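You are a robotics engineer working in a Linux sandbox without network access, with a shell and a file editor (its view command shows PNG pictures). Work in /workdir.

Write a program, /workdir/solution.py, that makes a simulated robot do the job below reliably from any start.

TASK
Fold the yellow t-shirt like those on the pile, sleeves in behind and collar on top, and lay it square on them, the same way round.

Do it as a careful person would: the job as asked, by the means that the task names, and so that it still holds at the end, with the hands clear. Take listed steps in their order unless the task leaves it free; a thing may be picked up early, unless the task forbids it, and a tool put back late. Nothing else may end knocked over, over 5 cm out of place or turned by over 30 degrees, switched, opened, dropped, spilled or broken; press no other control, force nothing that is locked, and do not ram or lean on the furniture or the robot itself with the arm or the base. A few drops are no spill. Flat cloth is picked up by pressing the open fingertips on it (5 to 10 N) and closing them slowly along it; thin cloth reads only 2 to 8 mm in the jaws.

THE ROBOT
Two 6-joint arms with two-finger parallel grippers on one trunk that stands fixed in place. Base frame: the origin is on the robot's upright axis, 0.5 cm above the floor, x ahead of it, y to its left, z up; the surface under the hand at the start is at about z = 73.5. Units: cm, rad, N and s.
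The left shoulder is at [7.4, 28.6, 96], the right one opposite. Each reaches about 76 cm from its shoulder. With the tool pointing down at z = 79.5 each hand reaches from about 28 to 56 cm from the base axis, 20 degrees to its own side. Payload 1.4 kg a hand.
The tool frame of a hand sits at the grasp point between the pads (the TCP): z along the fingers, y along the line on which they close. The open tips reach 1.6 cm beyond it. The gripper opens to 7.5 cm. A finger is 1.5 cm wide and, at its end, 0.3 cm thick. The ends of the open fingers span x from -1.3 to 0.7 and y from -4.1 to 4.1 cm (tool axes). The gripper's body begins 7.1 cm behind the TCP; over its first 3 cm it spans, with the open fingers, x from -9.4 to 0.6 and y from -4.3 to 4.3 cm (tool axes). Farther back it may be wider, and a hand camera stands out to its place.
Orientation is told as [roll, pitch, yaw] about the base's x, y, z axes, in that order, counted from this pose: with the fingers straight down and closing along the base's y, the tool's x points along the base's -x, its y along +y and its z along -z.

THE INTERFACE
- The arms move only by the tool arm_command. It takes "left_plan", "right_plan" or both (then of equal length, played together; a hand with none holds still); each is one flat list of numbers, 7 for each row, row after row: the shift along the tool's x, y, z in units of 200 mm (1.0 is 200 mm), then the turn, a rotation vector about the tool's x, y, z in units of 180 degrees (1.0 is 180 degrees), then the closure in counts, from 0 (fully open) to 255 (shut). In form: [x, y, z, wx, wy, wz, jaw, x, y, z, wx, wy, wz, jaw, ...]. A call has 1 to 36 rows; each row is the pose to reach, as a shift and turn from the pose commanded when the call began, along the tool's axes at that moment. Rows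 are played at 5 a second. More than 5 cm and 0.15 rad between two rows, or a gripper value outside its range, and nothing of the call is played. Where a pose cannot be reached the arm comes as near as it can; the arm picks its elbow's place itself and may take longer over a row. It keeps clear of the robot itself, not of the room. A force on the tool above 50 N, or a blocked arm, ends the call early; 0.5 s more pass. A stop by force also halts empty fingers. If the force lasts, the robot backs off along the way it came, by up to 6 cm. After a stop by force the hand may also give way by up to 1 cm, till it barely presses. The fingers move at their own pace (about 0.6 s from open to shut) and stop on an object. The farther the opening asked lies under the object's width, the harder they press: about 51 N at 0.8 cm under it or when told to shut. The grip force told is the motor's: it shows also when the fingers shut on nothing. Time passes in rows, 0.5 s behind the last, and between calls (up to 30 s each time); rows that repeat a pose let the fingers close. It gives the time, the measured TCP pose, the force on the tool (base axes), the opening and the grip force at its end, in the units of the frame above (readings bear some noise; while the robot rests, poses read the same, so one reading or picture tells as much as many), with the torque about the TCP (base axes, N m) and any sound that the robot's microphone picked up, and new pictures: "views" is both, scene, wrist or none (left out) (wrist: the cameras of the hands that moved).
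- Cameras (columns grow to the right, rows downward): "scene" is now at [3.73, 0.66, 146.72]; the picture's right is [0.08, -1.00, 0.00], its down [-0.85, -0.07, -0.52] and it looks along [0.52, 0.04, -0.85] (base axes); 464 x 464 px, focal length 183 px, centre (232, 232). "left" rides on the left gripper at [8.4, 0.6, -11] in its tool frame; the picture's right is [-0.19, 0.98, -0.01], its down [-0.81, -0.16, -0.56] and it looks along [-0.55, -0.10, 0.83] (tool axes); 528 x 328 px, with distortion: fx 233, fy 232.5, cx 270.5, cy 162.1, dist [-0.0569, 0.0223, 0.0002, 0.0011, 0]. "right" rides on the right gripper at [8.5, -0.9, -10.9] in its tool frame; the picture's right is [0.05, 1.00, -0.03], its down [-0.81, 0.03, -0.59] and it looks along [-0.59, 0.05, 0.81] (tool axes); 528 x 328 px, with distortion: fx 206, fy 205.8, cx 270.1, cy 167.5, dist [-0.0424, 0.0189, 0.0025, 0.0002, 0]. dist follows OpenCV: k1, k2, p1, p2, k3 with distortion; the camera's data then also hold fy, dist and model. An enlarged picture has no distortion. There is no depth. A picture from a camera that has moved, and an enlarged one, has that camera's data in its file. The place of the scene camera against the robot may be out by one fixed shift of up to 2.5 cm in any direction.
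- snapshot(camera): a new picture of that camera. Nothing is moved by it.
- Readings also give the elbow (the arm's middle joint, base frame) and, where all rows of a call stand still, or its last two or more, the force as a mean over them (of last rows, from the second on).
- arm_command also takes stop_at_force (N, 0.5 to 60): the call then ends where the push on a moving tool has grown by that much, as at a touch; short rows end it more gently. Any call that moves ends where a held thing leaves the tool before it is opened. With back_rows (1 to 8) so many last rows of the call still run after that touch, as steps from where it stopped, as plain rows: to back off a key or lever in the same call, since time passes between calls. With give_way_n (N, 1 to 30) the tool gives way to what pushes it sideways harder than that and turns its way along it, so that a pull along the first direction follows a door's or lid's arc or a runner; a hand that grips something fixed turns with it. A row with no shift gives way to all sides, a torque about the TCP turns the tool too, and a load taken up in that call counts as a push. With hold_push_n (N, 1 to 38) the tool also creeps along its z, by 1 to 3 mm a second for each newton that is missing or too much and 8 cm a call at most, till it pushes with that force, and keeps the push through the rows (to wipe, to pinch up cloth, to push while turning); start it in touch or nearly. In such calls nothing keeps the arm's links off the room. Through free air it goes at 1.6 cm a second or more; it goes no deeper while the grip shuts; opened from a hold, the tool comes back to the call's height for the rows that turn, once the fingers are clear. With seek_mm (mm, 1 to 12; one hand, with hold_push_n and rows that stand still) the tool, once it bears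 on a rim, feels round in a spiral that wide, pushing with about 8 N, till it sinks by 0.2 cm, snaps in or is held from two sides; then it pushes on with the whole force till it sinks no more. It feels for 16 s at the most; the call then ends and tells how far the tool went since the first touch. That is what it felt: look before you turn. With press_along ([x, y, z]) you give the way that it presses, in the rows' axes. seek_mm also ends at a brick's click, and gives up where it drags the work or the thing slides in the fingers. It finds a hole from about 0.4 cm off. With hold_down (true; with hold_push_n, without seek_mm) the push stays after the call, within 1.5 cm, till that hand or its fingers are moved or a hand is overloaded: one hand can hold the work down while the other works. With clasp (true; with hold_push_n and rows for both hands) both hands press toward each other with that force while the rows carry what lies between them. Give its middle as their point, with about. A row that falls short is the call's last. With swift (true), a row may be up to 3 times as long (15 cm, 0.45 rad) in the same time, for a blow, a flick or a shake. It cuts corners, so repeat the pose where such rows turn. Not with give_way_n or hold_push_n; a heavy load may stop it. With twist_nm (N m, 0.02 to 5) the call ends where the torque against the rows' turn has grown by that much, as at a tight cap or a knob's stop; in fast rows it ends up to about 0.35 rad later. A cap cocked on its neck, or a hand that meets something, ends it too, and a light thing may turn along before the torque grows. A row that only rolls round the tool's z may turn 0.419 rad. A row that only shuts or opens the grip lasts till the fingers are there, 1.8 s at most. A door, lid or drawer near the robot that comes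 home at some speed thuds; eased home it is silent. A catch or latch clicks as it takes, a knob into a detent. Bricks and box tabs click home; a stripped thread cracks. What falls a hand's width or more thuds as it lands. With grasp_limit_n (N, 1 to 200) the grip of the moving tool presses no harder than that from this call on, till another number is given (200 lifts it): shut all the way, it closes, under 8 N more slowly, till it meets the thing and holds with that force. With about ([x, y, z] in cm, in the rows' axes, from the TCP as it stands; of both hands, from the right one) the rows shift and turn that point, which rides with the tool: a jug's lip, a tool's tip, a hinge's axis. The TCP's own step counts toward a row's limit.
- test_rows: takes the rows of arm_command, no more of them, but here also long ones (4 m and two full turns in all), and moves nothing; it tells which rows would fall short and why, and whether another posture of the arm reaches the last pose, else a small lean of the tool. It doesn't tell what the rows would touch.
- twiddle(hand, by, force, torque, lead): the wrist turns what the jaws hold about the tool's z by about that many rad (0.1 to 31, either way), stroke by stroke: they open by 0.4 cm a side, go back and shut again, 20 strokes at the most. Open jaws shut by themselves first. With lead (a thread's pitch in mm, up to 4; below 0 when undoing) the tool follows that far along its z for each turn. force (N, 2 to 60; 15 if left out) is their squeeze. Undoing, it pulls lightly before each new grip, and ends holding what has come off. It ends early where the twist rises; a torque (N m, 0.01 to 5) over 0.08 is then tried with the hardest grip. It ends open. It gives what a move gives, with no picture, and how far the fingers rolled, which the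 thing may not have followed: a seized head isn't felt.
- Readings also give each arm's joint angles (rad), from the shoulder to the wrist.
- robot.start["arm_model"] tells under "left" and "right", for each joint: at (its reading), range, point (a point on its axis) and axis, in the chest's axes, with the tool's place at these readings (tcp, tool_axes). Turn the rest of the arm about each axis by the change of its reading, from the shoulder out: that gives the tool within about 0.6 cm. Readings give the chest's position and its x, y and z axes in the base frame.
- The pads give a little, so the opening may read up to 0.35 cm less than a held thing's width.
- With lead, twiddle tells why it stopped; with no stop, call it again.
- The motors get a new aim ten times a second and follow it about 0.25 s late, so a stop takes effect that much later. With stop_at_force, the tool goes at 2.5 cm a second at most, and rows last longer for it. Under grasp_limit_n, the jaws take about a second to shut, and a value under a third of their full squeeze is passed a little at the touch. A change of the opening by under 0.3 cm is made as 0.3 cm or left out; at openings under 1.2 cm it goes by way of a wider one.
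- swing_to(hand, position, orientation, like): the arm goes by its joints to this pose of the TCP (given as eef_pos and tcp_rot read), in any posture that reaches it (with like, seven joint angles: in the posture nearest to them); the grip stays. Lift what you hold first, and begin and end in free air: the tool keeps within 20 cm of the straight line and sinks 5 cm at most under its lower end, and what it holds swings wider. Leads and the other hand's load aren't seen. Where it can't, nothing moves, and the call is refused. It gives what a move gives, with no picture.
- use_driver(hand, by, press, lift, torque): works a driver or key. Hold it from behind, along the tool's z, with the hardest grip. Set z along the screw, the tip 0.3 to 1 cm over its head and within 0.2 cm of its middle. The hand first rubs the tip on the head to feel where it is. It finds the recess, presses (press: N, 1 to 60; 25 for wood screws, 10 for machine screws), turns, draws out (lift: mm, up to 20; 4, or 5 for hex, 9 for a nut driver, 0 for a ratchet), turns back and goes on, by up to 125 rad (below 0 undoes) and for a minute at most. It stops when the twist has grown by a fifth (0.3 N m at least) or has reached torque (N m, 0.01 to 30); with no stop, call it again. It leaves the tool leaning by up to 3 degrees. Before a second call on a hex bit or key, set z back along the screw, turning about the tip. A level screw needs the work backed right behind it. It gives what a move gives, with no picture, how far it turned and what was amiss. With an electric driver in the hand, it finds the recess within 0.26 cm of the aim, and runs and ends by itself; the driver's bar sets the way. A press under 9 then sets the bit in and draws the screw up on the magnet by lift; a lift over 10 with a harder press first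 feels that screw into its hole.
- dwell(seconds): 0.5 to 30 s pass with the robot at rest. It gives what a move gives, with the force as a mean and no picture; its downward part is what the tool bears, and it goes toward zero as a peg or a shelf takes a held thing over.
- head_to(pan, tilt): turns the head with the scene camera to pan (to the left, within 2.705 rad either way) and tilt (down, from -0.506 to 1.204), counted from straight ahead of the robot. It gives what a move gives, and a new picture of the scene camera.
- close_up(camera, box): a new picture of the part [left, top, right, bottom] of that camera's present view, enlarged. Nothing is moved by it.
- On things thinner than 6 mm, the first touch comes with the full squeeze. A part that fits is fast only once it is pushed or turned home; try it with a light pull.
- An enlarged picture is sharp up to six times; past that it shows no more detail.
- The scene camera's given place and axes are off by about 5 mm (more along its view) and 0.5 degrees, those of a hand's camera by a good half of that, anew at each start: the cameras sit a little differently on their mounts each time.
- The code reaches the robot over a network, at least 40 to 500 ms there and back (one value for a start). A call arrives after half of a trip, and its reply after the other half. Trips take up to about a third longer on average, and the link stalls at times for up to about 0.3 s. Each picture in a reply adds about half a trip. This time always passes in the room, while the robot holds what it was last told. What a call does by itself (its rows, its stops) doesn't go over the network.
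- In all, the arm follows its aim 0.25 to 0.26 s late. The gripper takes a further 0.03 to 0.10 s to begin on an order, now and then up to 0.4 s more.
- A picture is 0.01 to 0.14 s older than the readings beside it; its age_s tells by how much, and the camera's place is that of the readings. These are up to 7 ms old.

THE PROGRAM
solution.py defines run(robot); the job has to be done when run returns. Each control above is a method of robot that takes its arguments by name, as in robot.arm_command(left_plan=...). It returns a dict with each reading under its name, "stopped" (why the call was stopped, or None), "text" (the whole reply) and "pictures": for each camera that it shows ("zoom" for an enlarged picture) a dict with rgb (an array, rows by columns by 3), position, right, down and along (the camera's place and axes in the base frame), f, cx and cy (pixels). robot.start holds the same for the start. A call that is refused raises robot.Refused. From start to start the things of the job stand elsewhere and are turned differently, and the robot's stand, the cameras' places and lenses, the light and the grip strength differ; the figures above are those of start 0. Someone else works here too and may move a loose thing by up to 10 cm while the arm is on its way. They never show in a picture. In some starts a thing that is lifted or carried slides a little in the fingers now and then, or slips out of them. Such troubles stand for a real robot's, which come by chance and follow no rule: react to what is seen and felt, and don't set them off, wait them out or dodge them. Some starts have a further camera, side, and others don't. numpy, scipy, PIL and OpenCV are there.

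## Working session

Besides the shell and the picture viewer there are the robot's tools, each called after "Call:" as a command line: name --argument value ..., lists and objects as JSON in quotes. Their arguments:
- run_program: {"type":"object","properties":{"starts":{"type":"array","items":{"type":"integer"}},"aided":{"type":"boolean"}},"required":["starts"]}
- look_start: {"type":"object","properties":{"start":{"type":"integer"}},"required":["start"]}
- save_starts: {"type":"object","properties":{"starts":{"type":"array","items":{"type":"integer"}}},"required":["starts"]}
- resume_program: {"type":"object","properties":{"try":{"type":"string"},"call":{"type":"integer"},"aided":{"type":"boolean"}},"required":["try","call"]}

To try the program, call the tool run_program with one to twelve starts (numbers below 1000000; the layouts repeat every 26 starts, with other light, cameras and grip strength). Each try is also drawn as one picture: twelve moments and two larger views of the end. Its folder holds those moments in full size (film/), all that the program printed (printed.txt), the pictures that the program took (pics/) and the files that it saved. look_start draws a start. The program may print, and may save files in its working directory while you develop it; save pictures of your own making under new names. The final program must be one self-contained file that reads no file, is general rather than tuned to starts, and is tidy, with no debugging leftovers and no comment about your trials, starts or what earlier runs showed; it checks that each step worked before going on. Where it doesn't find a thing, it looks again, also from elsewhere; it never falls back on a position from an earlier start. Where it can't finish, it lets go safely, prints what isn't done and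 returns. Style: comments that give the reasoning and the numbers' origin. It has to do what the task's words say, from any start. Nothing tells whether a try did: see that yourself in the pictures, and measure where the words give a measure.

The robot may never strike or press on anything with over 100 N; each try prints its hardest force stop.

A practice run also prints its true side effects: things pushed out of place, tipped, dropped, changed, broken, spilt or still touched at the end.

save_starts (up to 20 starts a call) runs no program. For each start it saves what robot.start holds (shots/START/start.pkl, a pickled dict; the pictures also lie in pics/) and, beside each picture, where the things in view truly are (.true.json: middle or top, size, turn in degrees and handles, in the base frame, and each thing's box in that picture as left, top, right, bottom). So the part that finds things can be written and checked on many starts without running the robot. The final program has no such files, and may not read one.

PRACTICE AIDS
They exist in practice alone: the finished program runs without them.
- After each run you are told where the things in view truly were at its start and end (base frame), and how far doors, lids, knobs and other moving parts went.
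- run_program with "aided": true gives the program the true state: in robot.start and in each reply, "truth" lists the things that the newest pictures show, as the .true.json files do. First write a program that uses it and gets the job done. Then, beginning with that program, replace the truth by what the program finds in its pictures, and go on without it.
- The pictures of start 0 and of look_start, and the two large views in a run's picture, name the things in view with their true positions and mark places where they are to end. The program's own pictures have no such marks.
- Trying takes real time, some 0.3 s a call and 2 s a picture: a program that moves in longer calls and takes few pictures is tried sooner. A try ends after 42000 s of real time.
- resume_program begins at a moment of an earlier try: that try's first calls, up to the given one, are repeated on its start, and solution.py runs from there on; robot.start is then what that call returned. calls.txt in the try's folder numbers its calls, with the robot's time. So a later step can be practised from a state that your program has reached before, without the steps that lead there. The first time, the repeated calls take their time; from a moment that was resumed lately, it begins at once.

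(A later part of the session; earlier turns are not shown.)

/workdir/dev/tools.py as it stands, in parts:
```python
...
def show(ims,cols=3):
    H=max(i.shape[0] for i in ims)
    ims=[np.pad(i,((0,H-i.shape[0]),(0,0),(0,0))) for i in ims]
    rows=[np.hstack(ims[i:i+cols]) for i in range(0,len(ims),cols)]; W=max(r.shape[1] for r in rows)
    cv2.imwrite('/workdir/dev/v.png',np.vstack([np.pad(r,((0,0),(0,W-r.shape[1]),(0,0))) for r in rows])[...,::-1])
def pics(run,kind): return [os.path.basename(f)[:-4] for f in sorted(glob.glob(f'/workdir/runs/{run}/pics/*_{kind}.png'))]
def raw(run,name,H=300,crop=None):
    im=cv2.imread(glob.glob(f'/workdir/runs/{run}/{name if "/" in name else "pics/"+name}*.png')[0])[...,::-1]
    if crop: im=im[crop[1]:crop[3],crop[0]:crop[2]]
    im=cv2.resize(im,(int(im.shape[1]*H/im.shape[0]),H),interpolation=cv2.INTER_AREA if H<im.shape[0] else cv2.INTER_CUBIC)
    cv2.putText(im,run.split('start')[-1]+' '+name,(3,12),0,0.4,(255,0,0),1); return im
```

```bash
cd /workdir; ls; ls dev runs; cat dev/lib0.py dev/vis0.py dev/lib1.py
```

```text
dev
pics
runs
shots
solution.py
start0
dev:
e1.py
e2.py
e3.py
e4.py
e4b.py
e5.py
e6.py
lib0.py
lib1.py
mont.py
r.txt
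reach.py
sheet.py
sheet0.png
sheet1.png
sheet2.png
sheet2.py
tools.py
v.png
vis0.py

runs:
002_start0
004_start0
005_start21
005_start5
005_start6
006_start21
006_start5
006_start6
007_start21
007_start5
007_start6
008_start0
008_start12
008_start2
008_start21
008_start3
008_start5
008_start7
008_start9
009_start1
009_start12
009_start21
009_start22
009_start3
009_start7
010_start0
010_start21
010_start5
010_start7
import time, json, pickle
import numpy as np, cv2
from scipy.spatial.transform import Rotation as Rot, Slerp
from scipy.optimize import least_squares
np.set_printoptions(precision=2, suppress=True, linewidth=160)
DOWN = np.diag([-1.0, 1.0, -1.0])
def rpy(r): return Rot.from_euler('xyz', r).as_matrix() @ DOWN
def to_rpy(R): return Rot.from_matrix(R @ DOWN).as_euler('xyz')
def tool(yaw=0., tilt=0., roll=0.):
    "yaw about z; tilt>0 leans the fingertips toward the yaw direction"
    return rpy([roll, -tilt, yaw])
def jaw_of(opening): return float(np.clip(255 * (1 - opening / 7.5), 0, 255))

class Kin:
    def __init__(s, start, hand):
        m = start['arm_model'][hand]
        s.idx = [i for i, r in enumerate(m['range']) if r[1] > r[0]]
        s.at = np.array(m['at'])[s.idx]; s.rng = np.array(m['range'])[s.idx]
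        s.pt = np.array(m['point'])[s.idx]; s.ax = np.array(m['axis'])[s.idx]
        s.ax /= np.linalg.norm(s.ax, axis=1)[:, None]
        s.tcp = np.array(m['tcp']); s.R = np.array(m['tool_axes']).T
        s.c = np.array(start['chest position']); s.C = np.array(start['chest axes']).T
    def fk(s, q, full=False):
        R = np.eye(3); t = np.zeros(3); P = []; A = []
        for i in range(len(q)):
            P.append(R @ s.pt[i] + t); A.append(R @ s.ax[i])
            Ri = cv2.Rodrigues(s.ax[i] * (q[i] - s.at[i]))[0]
            t = t + R @ (s.pt[i] - Ri @ s.pt[i]); R = R @ Ri
        p = s.C @ (R @ s.tcp + t) + s.c; Rt = s.C @ R @ s.R
        if full: return p, Rt, np.array(P) @ s.C.T + s.c, np.array(A) @ s.C.T
        return p, Rt
    def ik(s, p, R, q=None, margin=0.03):
        q = s.at.copy() if q is None else np.array(q, float)
        for it in range(60):
            pp, RR, P, A = s.fk(q, True)
            e = np.r_[p - pp, 20 * cv2.Rodrigues(R @ RR.T)[0].ravel()]
            if np.linalg.norm(e) < 0.01: break
            J = np.vstack([np.cross(A, pp - P).T, 20 * A.T])
            dq = J.T @ np.linalg.solve(J @ J.T + 2 * np.eye(6), e)
            dq *= min(1, 0.4 / np.abs(dq).max())
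            q = np.clip(q + dq, s.rng[:, 0] + margin, s.rng[:, 1] - margin)
        return q, np.linalg.norm(e)
def project(cam, P):
    d = np.asarray(P, float) - cam['position']
    z = d @ np.asarray(cam['along']); zz=np.maximum(z,1e-3)
    x = d @ np.asarray(cam['right']) / zz; y = d @ np.asarray(cam['down']) / zz
    r2 = x*x + y*y
    if cam.get('dist') is not None:
        k1,k2,p1,p2,k3 = cam['dist']; g = 1+r2*(k1+r2*(k2+r2*k3))
        x, y = x*g+2*p1*x*y+p2*(r2+2*x*x), y*g+p1*(r2+2*y*y)+2*p2*x*y
    uv = np.stack([cam['f']*x+cam['cx'], cam.get('fy',cam['f'])*y+cam['cy']], -1)
    uv[(z<=0.1)|(r2>3.5)] = -1e4
    return uv
def topview(cam, z, centre, yaw=0., half=30., res=.1):
    "up in the picture = yaw direction"
    a = np.arange(half-res/2, -half, -res); U, V = np.meshgrid(a, a, indexing='ij'); c,s=np.cos(yaw),np.sin(yaw)
    P = np.stack([centre[0]+c*U-s*V, centre[1]+s*U+c*V, U*0+z], -1)
    uv = project(cam, P).astype(np.float32)-0.5
    return cv2.remap(cam['rgb'], uv[...,0], uv[...,1], cv2.INTER_LINEAR)
import builtins, traceback
def print(*a):
    with open('log.txt','a') as f: builtins.print(*a,file=f)
def run(robot):
    try: main(robot)
    except Exception as e:
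        print(traceback.format_exc()); builtins.print('EXC',repr(e))
TIP=np.array([-.3,0,1.6])
MODEL={'arm_model': {'left': {'at': [0.79046, 0.3379, 0.0, 1.55491, 1.24145, 1.56085, 0.78679], 'range': [[-2.58309, 3.01942], [-1.53589, 2.05949], [0.0, 0.0], [0.03491, 3.05433], [-1.53589, 1.53589], [0.03491, 3.10669], [-2.05949, 2.05949]], 'point': [[6.0, 30.0, -4.09], [7.41, 28.58, 0.0], [7.41, 28.58, 0.0], [13.56, 22.36, 24.91], [31.25, 4.49, 22.84], [34.07, 1.65, 15.47], [31.28, 4.41, 11.91]], 'axis': [[0.0, 0.0, -1.0], [0.7107, 0.7035, 0.0], [0.0, 0.0, 0.0], [0.7107, 0.7035, 0.0], [0.7107, 0.7035, 0.0], [0.7035, -0.7106, 0.0072], [0.002, 0.0121, 0.9999]], 'slides': [False, False, False, False, False, False, False], 'tcp': [26.86, 4.27, -1.18], 'tool_axes': [[-1.0, 0.0037, 0.002], [0.0037, 0.9999, -0.0122], [-0.002, -0.0121, -0.9999]]}, 'right': {'at': [0.22986, 0.16197, 0.0, 1.77744, 1.19241, 1.56085, 0.22916], 'range': [[-2.58309, 3.01942], [-1.53589, 2.05949], [0.0, 0.0], [0.03491, 3.05433], [-1.53589, 1.53589], [0.03491, 3.10669], [-2.05949, 2.05949]], 'point': [[6.0, -30.0, -4.09], [7.95, -29.54, 0.0], [7.95, -29.54, 0.0], [12.09, -28.57, 26.05], [36.45, -22.87, 22.82], [40.37, -21.96, 15.46], [36.55, -22.82, 11.89]], 'axis': [[0.0, 0.0, 1.0], [-0.2278, 0.9737, 0.0], [0.0, 0.0, 0.0], [-0.2278, 0.9737, 0.0], [-0.2278, 0.9737, 0.0], [-0.9737, -0.2278, -0.0098], [0.0072, 0.0118, -0.9999]], 'slides': [False, False, False, False, False, False, False], 'tcp': [32.24, -22.66, -1.24], 'tool_axes': [[-1.0, -0.0007, -0.0073], [-0.0007, 0.9999, 0.0118], [0.0072, 0.0118, -0.9999]]}}, 'chest position': [-0.0, -0.02, 96.0], 'chest axes': [[1.0, -0.0003, 0.0], [0.0003, 1.0, 0.0], [0.0, 0.0, 1.0]]}
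HANDS=('left','right')
class Bot:
    def __init__(s, robot):
        s.r = robot; s.last = robot.start
        s.p = {h: np.array(s.last[h+'_eef_pos'], float) for h in HANDS}
        s.R = {h: rpy(s.last[h+'_tcp_rot']) for h in HANDS}
        s.o = {h: (s.last[h+'_opening'] if s.last[h+'_gripper_force']<3 else 0.) for h in HANDS}
        s.k={h:Kin(robot.start if 'arm_model' in robot.start else MODEL,h) for h in HANDS}; s.rec=[]; s.moved=HANDS; s.n = 0; s.t0=time.time()
    def log(s, tag, r):
        s.n += 1; s.last = {**s.last, **r}
        rec={k:v for k,v in r.items() if k!='pictures'}; rec.update(tag=tag,n=s.n,cmd={h:(s.p[h].copy(),s.R[h].copy(),s.o[h]) for h in HANDS})
        s.rec.append(rec); pickle.dump(s.rec,open('log.pkl','wb'))
        o=f'{s.n} {tag} [{time.time()-s.t0:.0f}s t={r.get("time")}] {r.get("stopped") or ""}'
        f=lambda a:'('+' '.join('%.1f'%x for x in a)+')'
        for h in HANDS:
            if h+'_eef_pos' in r and h in s.moved:
                o+=f" | {h[0].upper()} {f(s.p[h])} e{f(np.array(r[h+'_eef_pos'])-s.p[h])} F{f(r[h+'_ft_force'])} o{r[h+'_opening']}"
        extra=[l for l in r['text'].split('\n') if not l.startswith(('left_','right_','time','chest','head')) and 'times;' not in l and 'allow a turn' not in l]
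        if tag not in('zoom','snap'): print(o, extra or '')
        return r
    def lean(s,h,p,yaw,tilt,roll=0.,top=1.2):
        for t in np.arange(tilt,top,0.03):
            if s.k[h].ik(np.array(p,float),tool(yaw,t,roll),margin=np.array([.05,.05,.35,.05,.05,.05]))[1]<.1: return tool(yaw,t,roll)
        print('UNREACHABLE',h,p,yaw,tilt,roll); return tool(yaw,tilt,roll)
    def fit(s,h,tip,R,o=None):
        "lean outward till reachable; returns row"
        tip=np.array(tip,float); d=tip-s.k[h].pt[0]; d[2]=0; d/=np.linalg.norm(d); ax=np.cross(d,[0,0,1.])
        for a in np.arange(0,1.2,0.03):
            Q=turn(ax,a)@R
            if s.k[h].ik(tip-Q@TIP,Q,margin=np.array([.05,.05,.4,.08,.05,.05]))[1]<.1: return (tip-Q@TIP,Q,o)
        print('UNREACHABLE',h,tip); return (tip-R@TIP,R,o)
    def comp(s,h,p,R):
        q,_=s.k[h].ik(p,R); pp,RR,P,A=s.k[h].fk(q,True)
        J=np.vstack([np.cross(A,pp-P).T,A.T]); K=100*np.array([80,80,80,20,10,10.])
        return J@np.diag(1/K)@J[:3].T
    def pinch(s,G,op=3.5,F=6.,views='none',close=True):
        "G: hand -> (tip point on cloth, R)"
        up=np.array([0,0,1.]); T={h:G[h][0]-G[h][1]@TIP for h in G}
        s.go({h:[(T[h]+up*6,G[h][1],op),(T[h]+up*2.2,None,op),(T[h]+up*1.2,None,op),(T[h]+up*.5,None,op),(T[h],None,op),(T[h]-up*.5,None,op),(T[h]-up*.9,None,op)] for h in G},3.5,'touch')
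        W={}
        for h in G:
            T[h][2]=s.last[h+'_eef_pos'][2]; d=s.comp(h,T[h],G[h][1])@np.array([0,0,-F])
            W[h]=[(T[h]+d[:3],Rot.from_rotvec(d[3:]).as_matrix()@G[h][1],op)]
        s.go(W,1,'press')
        if close: s.play({h:[(s.p[h],s.R[h],o) for o in list(np.linspace(op,0,int(op*2)+1)[1:])+[0,0]] for h in G},'close',**({} if views=='none' else {'views':views}))
        return T
    def play(s, rows, tag='', **kw):
        "rows: hand -> list of (p,R,opening)"
        n = len(next(iter(rows.values()))); s.moved=list(rows)
        for a in range(0, n, 36):
            args = {}
            for h, rr in rows.items():
                fl = []
                for p, R, o in rr[a:a+36]:
                    fl += list(s.R[h].T @ (p - s.p[h]) / 20) + list(Rot.from_matrix(s.R[h].T @ R).as_rotvec() / np.pi) + [jaw_of(o)]
                args[h+'_plan'] = [float(x) for x in fl]
            r = s.r.arm_command(**args, **{k:v for k,v in kw.items() if k!='views' or a+36>=n})
            for h, rr in rows.items(): s.p[h], s.R[h], s.o[h] = rr[a:a+36][-1]
            s.log(tag, r)
            if 'out of reach' in r['text']: raise RuntimeError('short')
            if r['stopped'] or 'hold_push_n' in kw:
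                for h in rows: s.p[h] = np.array(r[h+'_eef_pos'])
                if r['stopped']: break
        return r
    def go(s, way, step=3., tag='', **kw):
        "way: hand -> list of (p,R,opening) (None keeps)"
        cur = {h: (s.p[h], s.R[h], s.o[h]) for h in way}; rows = {h: [] for h in way}
        for k in range(len(next(iter(way.values())))):
            nxt = {h: tuple(c if w is None else (np.array(w,float)) for c, w in zip(cur[h], way[h][k])) for h in way}
            n = 1
            for h in way:
                n = max(n, int(np.ceil(np.linalg.norm(nxt[h][0]-cur[h][0])/step)), int(np.ceil(Rot.from_matrix(cur[h][1].T@nxt[h][1]).magnitude()/0.13)))
            for h in way:
                w = Rot.from_matrix(cur[h][1].T@nxt[h][1]).as_rotvec()
                for i in range(1, n+1):
                    t = i/n
                    rows[h].append((cur[h][0]*(1-t)+nxt[h][0]*t, cur[h][1]@Rot.from_rotvec(w*t).as_matrix(), float(cur[h][2]*(1-t)+nxt[h][2]*t)))
            cur = nxt
        return s.play(rows, tag, **kw)
    def snap(s, cam='scene'): return s.log('snap', s.r.snapshot(camera=cam))
    def zoom(s, box, cam='scene'): return s.log('zoom', s.r.close_up(camera=cam, box=box))
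def things(r):
    tr=r['truth']; tr=tr['things'] if isinstance(tr,dict) else tr
    return {t['name']:t for t in tr}

def zoom_at(b,P,half):
    c=b.r.start['pictures']['scene'] if 'scene' in b.r.start.get('pictures',{}) else None
    if c is None:
        if not hasattr(b,'sc'): b.sc=b.snap()['pictures']['scene']
        c=b.sc
    uv=project(c,np.array([P],float))[0]; r=half*c['f']/((np.array(P)-c['position'])@c['along'])
    return b.zoom([int(max(0,uv[0]-r)),int(max(0,uv[1]-r)),int(min(464,uv[0]+r)),int(min(464,uv[1]+r))])

UP=np.array([0,0,1.])
def frame(r):
    T=things(r)['yellow t-shirt']; oc=np.array(T['own_corners'])
    hem=(oc[0]+oc[1])/2; u=np.array(T['neck'])-hem; u[2]=0; u/=np.linalg.norm(u); v=np.array([-u[1],u[0],0])
    return hem,u,v,np.arctan2(u[1],u[0])
def axes(yaw): return np.array([np.cos(yaw),np.sin(yaw),0]),np.array([-np.sin(yaw),np.cos(yaw),0])
def turn(ax,a): return Rot.from_rotvec(ax*a).as_matrix()
def tell(r,tag=''):
    T=things(r).get('yellow t-shirt'); print(tag,'TRUTH',T and {k:T[k] for k in ('centre','corners','own_corners','neck','top_z')})
def pile_truth(r):
    th=things(r); T=th['folded teal t-shirt']; c=np.array(T['centre']); C=np.array(T['corners'])-c
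    M=np.array([[-9.4,-7.1,-.3],[8.1,-8.2,.6],[7,8.5,.6],[-10.3,5.8,0],[9.5,6.2,.6]])
    A=np.radians(np.arange(-180,180,.5)); e=[np.linalg.norm((M@turn(UP,a).T)[None]-C[:,None],axis=2).min(1).sum() for a in A]
    c[2]=T['top_z']-.3
    return c,A[np.argmin(e)]+np.radians(4)
LAYOUT={(494,-41):0,(456,-35):1,(470,-28):2,(469,1):3,(484,122):4,(432,26):5,(400,27):6,(449,22):7,(424,-103):8,(452,11):9,(492,34):10,(443,51):11,(441,-63):12,(415,-6):13,(430,-76):14,(487,-46):15,(420,-53):16,(457,-37):17,(383,-14):18,(404,31):19,(494,7):20,(432,5):21,(469,19):22,(415,16):23,(467,92):24,(436,-30):25}
def layout(r):
    c=np.array(things(r)['yellow t-shirt']['centre'][:2])*10
    return LAYOUT[min(LAYOUT,key=lambda k:np.abs(c-k).sum())]
```

```bash
cd /workdir; cat dev/e3.py dev/e4b.py dev/e5.py dev/e6.py dev/tools.py; ls runs/010_start0 runs/010_start0/pics | head -80
```

```text
def rotate(b,psi,goal,F=3):
    hem,u,v,yaw=frame(b.r.start); c=hem+20*u; goal=np.array([*goal,c[2]])
    loc={'left':(8,11),'right':(-10,-10)}; y0={'left':-(psi-yaw),'right':0.}
    def at(h,t):
        uu,vv=axes(yaw+(psi-yaw)*t); return c+(goal-c)*t+uu*loc[h][0]+vv*loc[h][1]+UP*.3, tool(y0[h]+(psi-yaw)*t,.2)
    b.go({h:[(at(h,0)[0]+UP*12,at(h,0)[1],7.5)] for h in HANDS},4,'over')
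    T=b.pinch({h:at(h,0) for h in HANDS},7.5,F,close=False)
    W={h:[] for h in HANDS}
    for h in HANDS:
        for t in np.linspace(0,1,17)[1:]:
            p,R=at(h,t); p=p-R@TIP; p[2]=T[h][2]; d=b.comp(h,p,R)@(-F*UP)
            W[h].append((p+d[:3],Rot.from_rotvec(d[3:]).as_matrix()@R,7.5))
    b.go(W,4,'turn')
    b.go({h:[b.fit(h,at(h,1)[0]+UP*z,at(h,1)[1]) for z in (3,10)] for h in HANDS},4,'up')
def aside(b): return b.go({'left':[([33,33,98],tool(-1.2,.3),7.5)],'right':[([33,-30,98],tool(1.2,.3),7.5)]},4.5,'aside')
def sides(b,r,Z,op=4.5,F=9,roll=.45,U={'left':33,'right':3.5}):
    hem,u,v,yaw=frame(r); hem[2]=Z
    R0={'left':tool(yaw-np.pi,.3),'right':tool(yaw,.3)}
    def pose(h,t,z,a=0,o=0):
        p=hem+u*U[h]+v*t+UP*z; R=turn(u,-a)@R0[h]; return b.fit(h,p,R,o)
    b.go({h:[pose(h,8.7,10,o=op)] for h in HANDS},4,'over')
    b.pinch({h:(hem+u*U[h]+v*8.7+UP*.3,R0[h]) for h in HANDS},op,F,views='wrist')
    def path(pts,tag,**kw): b.go({h:[pose(h,*q) for q in pts] for h in HANDS},2.2,tag,**kw)
    path([(8.7,3),(3,15,.2),(3,26,.5),(5,35,.7)],'hang')
    path([(4,31,.7),(-4,21,.4),(-15,11,.3)],'down'); zoom_at(b,hem+u*20,28)
    path([(-11,14,.3),(-5,16,.3),(0,15,.3),(4,11,.3),(7,6,roll),(10,2,roll)],'lay')
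    path([(10.2,2,roll,2),(10.4,2.1,roll,3),(11,4,roll,3),(12,10,roll,3)],'release')
    aside(b)
    r=zoom_at(b,hem+u*20+v*2,26); tell(r,'STRIP'); return r
def carry(b,P,yaw,pile,op,F=9,a0=0.,aend=.8,over=1.):
    h='right'; u,v=axes(yaw); c,py=pile; pu,pv=axes(py)
    R0=turn(v,-a0)@tool(yaw-np.pi/2,.3); R1=R0; c=P-u*8-UP*.6; pu,pv=u,v
    b.go({h:[b.fit(h,P+UP*10,R0,op)]},4,'over')
    b.pinch({h:(P,R0)},op,F,views='wrist')
    b.go({h:[b.fit(h,P+UP*z,R0,0) for z in (4,10)]},1.5,'lift',views='wrist'); zoom_at(b,P+UP*5,24); b.snap('left')
    b.go({h:[b.fit(h,P+UP*z,tool(yaw-np.pi/2,.3),0) for z in (18,26)]},1.5,'lift',views='wrist'); b.snap('left')
    zoom_at(b,P+UP*15,22); pu,pv=-pu,-pv; aend=.4
    def pose(a,z,ang,o=0): return b.fit(h,c+pu*a+UP*z,turn(pv,-ang)@R1,o)
    b.go({h:[pose(6+over,22,.2)]},2.2,'carry',views='wrist')
    b.go({h:[pose(5+over,18,.3),pose(0+over,14,.5),pose(-4+over,9,aend*.9),pose(-7,4,aend),pose(-8.3,1.8,aend)]},1.5,'lay',views='wrist')
    b.go({h:[pose(-8.4,2.3,aend,2),pose(-8.6,2.7,aend,3),pose(-9.5,3.5,aend,3.5),pose(-12,7,aend*.9,3.5),pose(-10,16,.3,7.5)]},2,'release')
    b.go({h:[([33,-30,98],tool(0,.3),7.5)]},4.5,'aside')
    r=zoom_at(b,c,17); tell(r,'END'); print('PILE',c,py)
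def slide(b,c0,yaw0,c1,yaw1,loc,y0,F=3,op=7.5,tilt=.2,z=.3):
    c1=np.array([*c1[:2],c0[2]]); H=list(loc)
    def at(h,t):
        uu,vv=axes(yaw0+(yaw1-yaw0)*t); p=c0+(c1-c0)*t+uu*loc[h][0]+vv*loc[h][1]+UP*z
        return p, b.fit(h,p+UP*3,tool(y0[h]+(yaw1-yaw0)*t,tilt))[1]
    b.go({h:[b.fit(h,at(h,0)[0]+UP*10,at(h,0)[1],op)] for h in H},4,'over')
    T=b.pinch({h:at(h,0) for h in H},op,F,close=False)
    W={h:[] for h in H}
    for h in H:
        dz=(T[h]+at(h,0)[1]@TIP-at(h,0)[0])[2]
        for t in np.linspace(0,1,17)[1:]:
            p,R=at(h,t); p=p-R@TIP+UP*dz; d=b.comp(h,p,R)@(-F*UP)
            W[h].append((p+d[:3],Rot.from_rotvec(d[3:]).as_matrix()@R,op))
    b.go(W,2,'slide',views='wrist')
    b.go({h:[b.fit(h,at(h,1)[0]+UP*z,at(h,1)[1]) for z in (3,10)] for h in H},4,'up')
def strip_frame(r,Z):
    T=things(r)['yellow t-shirt']; n=np.array(T['neck']); C=np.array(T['corners']); hm=C[np.argsort(-np.linalg.norm(C-n,axis=1))[:2]].mean(0)
    yaw=np.arctan2(*(n-hm)[1::-1]); P=n-axes(yaw)[0]*18.8; P[2]=Z; return P,yaw
def cross(b,P,yaw,goal,gyaw,w=6.3,op=5,aend=.5):
    u,v=axes(yaw); sg={'left':1,'right':-1}
    def pose(h,c,y,a,z,ang=0,o=0,dw=0):
        uu,vv=axes(y); return b.fit(h,c+uu*a+vv*sg[h]*(w+dw)+UP*z,turn(vv,-ang)@tool(y-sg[h]*np.pi/2,.55),o)
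    b.go({h:[pose(h,P,yaw,0,10,o=op)] for h in HANDS},4,'over')
    b.pinch({h:(P+v*sg[h]*w+UP*.6,pose(h,P,yaw,0,0)[1]) for h in HANDS},op,9,views='wrist')
    b.go({h:[pose(h,P,yaw,0,z) for z in (4,10)] for h in HANDS},1.5,'lift',views='wrist'); zoom_at(b,P+UP*5,24)
    b.go({h:[pose(h,P,yaw,0,25),pose(h,goal,gyaw,8,22,.2)] for h in HANDS},1.5,'lift',views='wrist')
    b.go({h:[pose(h,goal,gyaw,*q) for q in [(7,18,.3),(2,14,.4),(-3,9,aend),(-7,4,aend),(-8.3,2.2,aend)]] for h in HANDS},1.5,'lay',views='wrist')
    b.go({h:[pose(h,goal,gyaw,*q) for q in [(-8.4,2.5,aend,2),(-8.6,2.7,aend,3),(-9.5,4,aend,3.5,1),(-10,10,aend,3.5,4)]] for h in HANDS},2,'release')
    aside(b); r=zoom_at(b,goal,17); tell(r,'BUNDLE'); return r
def main(robot):
    b=Bot(robot); L=layout(robot.start); hem,u,v,yaw=frame(robot.start); Z=hem[2]; pile=pile_truth(robot.start)
    if L in (1,12,22):
        c,py=pile; F={1:3,12:6,22:3}[L]; dy={1:0,12:-.8,22:-.8}[L]
        slide(b,c,py,c+[3,8,0],py+dy,{'right':(0,0)},{'right':0.},F=F,z=0)
        r=b.go({'right':[([40,-70,100],tool(-.8,.5),None)]},4,'aside',views='scene'); zoom_at(b,c,20)
        builtins.print(pile,pile_truth(r)); return
    psi=np.radians(85)
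    slide(b,hem+20*u,yaw,[45,2],psi,{'left':(7,11),'right':(-10,-10)},{'left':-.8,'right':-.4}); aside(b)
    r=zoom_at(b,[45,2,Z],30); tell(r)
    r=sides(b,r,Z,op=5,U={'left':33,'right':2.5})
    P,yaw=strip_frame(r,Z)
    slide(b,P,yaw,[43,4],.3,{'left':(10,2),'right':(-11,-2)},{'left':.2,'right':.9},z=.6); aside(b)
    r=zoom_at(b,[43,4,Z],26); tell(r); P,yaw=strip_frame(r,Z)
    G=np.array([46,0,Z]); cross(b,P,yaw,G,.3,op={3:5,7:6.5,21:5}[L])
    carry(b,G+axes(.3)[0]*{3:-8,7:-7,21:-8}[L]+UP*.6,.3+np.pi,(pile[0],pile[1]+np.pi),op={3:6,7:7.5,21:6}[L])
def main(robot):
    b=Bot(robot); hem,u,v,yaw=frame(robot.start); c=hem+20*u
    home={'left':([25,45,100],tool(0,.3),7.5),'right':([25,-45,100],tool(0,.3),7.5)}
    b.go({h:[home[h]] for h in HANDS},4.5,'aside'); zoom_at(b,c,32)
    for h,sg in (('left',1),('right',-1)):
        for x,y,z,yw,t,ro in [(35,10,100,0,0,0),(42,5,100,0,.2,0),(30,0,104,0,.3,0),(28,0,88,0,.3,0),(35,20,98,-.8,0,0),(40,20,98,-1.57,0,0),(50,20,95,-1.57,.2,0),(33,22,88,-1.57,.3,0),(42,8,100,-1.57,0,0),(48,15,98,-2.1,0,0),(36,-5,95,.6,.1,0),(30,25,105,-.8,.3,0),(35,12,95,0,0,-.4),(35,0,95,0,0,.3),(35,10,100,0,0,0)]:
            try: b.go({h:[b.fit(h,[x,y*sg,z],tool(yw*sg,t,ro*sg),7.5)]},4.5,'view',views='wrist')
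            except RuntimeError:
                b.p[h]=np.array(b.last[h+'_eef_pos']); b.R[h]=rpy(b.last[h+'_tcp_rot'])
        b.go({h:[home[h]]},4.5,'aside')
import glob,os
exec(open('/workdir/dev/lib0.py').read()); exec(open('/workdir/dev/vis0.py').read())
def load(run,name):
    f=sorted(glob.glob(f'/workdir/runs/{run}/pics/{name}*.png'))[0] if run else name
    c=json.load(open(f[:-4]+'.json')); c={k:(np.array(v) if isinstance(v,list) else v) for k,v in c.items()}; c['rgb']=cv2.imread(f)[...,::-1].copy(); return c
def grid(im,res,step=5):
    im=im.copy(); n=im.shape[0]; h=n//2; k=int(round(step/res))
    for i in range(h%k,n,k):
        for j in range(h%k,n,k): cv2.drawMarker(im,(i,j),(255,0,0) if i==h and j==h else (255,255,255),0,5,1)
    return im
def show(ims,cols=3):
    H=max(i.shape[0] for i in ims)
    ims=[np.pad(i,((0,H-i.shape[0]),(0,0),(0,0))) for i in ims]
    rows=[np.hstack(ims[i:i+cols]) for i in range(0,len(ims),cols)]; W=max(r.shape[1] for r in rows)
    cv2.imwrite('/workdir/dev/v.png',np.vstack([np.pad(r,((0,0),(0,W-r.shape[1]),(0,0))) for r in rows])[...,::-1])
def pics(run,kind): return [os.path.basename(f)[:-4] for f in sorted(glob.glob(f'/workdir/runs/{run}/pics/*_{kind}.png'))]
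def raw(run,name,H=300,crop=None):
    im=cv2.imread(glob.glob(f'/workdir/runs/{run}/{name if "/" in name else "pics/"+name}*.png')[0])[...,::-1]
    if crop: im=im[crop[1]:crop[3],crop[0]:crop[2]]
    im=cv2.resize(im,(int(im.shape[1]*H/im.shape[0]),H),interpolation=cv2.INTER_AREA if H<im.shape[0] else cv2.INTER_CUBIC)
    cv2.putText(im,run.split('start')[-1]+' '+name,(3,12),0,0.4,(255,0,0),1); return im
runs/010_start0:
calls.txt
film
film.png
log.pkl
log.txt
pics
printed.txt
solution.py

runs/010_start0/pics:
000_left.json
000_left.png
000_right.json
000_right.png
000_scene.json
000_scene.png
002_zoom.json
002_zoom.png
003_left.json
003_left.png
005_left.json
005_left.png
006_left.json
006_left.png
007_left.json
007_left.png
008_left.json
008_left.png
010_left.json
010_left.png
011_left.json
011_left.png
012_left.json
012_left.png
014_left.json
014_left.png
015_left.json
015_left.png
016_left.json
016_left.png
018_left.json
018_left.png
019_left.json
019_left.png
021_left.json
021_left.png
022_left.json
022_left.png
025_right.json
025_right.png
026_right.json
026_right.png
027_right.json
027_right.png
029_right.json
029_right.png
030_right.json
030_right.png
031_right.json
031_right.png
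033_right.json
033_right.png
034_right.json
034_right.png
035_right.json
035_right.png
037_right.json
037_right.png
038_right.json
038_right.png
040_right.json
040_right.png
041_right.json
041_right.png
043_right.json
043_right.png
044_right.json
044_right.png
```

View /workdir/start0/pics/000_scene.png

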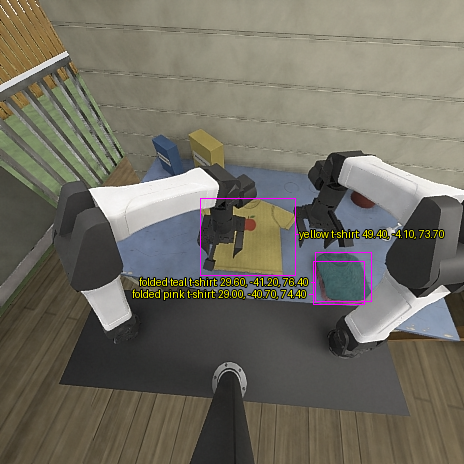

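```bash
cd /workdir/dev; python -c "
from tools import *
r='010_start0'
show([raw(r,n,220) for n in pics(r,'left')],4)
"; cat ../runs/010_start0/pics/003_left.json; cat ../shots/0/pics/*scene.true.json | head -c 3000
```

```text
{"position": [25.42, 11.97, 111.8], "right": [0.1906, 0.9813, -0.0249], "down": [0.7608, -0.1317, 0.6354], "along": [0.6204, -0.14, -0.7717], "f": 233.0, "cx": 270.5, "cy": 162.1, "fy": 232.5, "dist": [-0.0569, 0.0223, 0.0002, 0.0011, 0], "model": "radial", "age_s": 0.048}{"time_s": 0.0, "things": [{"name": "yellow t-shirt", "centre": [49.4, -4.1, 73.7], "corners": [[28.6, -18.7, 73.7], [59.1, -27.3, 73.8], [60.0, 18.7, 73.8], [29.2, 11.4, 73.6]], "top_z": 74.3, "own_corners": [[29.2, 11.4, 73.6], [28.6, -18.7, 73.7], [59.1, -27.3, 73.8], [60.0, 18.7, 73.8]], "lies_open": 1.0, "neck": [67.4, -4.4, 73.6], "box": [200, 198, 295, 275]}, {"name": "folded teal t-shirt", "centre": [29.6, -41.2, 76.4], "corners": [[20.2, -48.3, 76.1], [37.7, -49.4, 77.0], [36.6, -32.7, 77.0], [19.3, -35.4, 76.4]], "top_z": 77.4, "box": [315, 252, 371, 301]}, {"name": "folded pink t-shirt", "centre": [29.0, -40.7, 74.4], "corners": [[19.2, -47.3, 74.2], [36.6, -49.1, 75.2], [36.3, -32.6, 75.1], [19.0, -34.4, 74.5]], "top_z": 75.4, "box": [313, 261, 364, 304]}]}
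```

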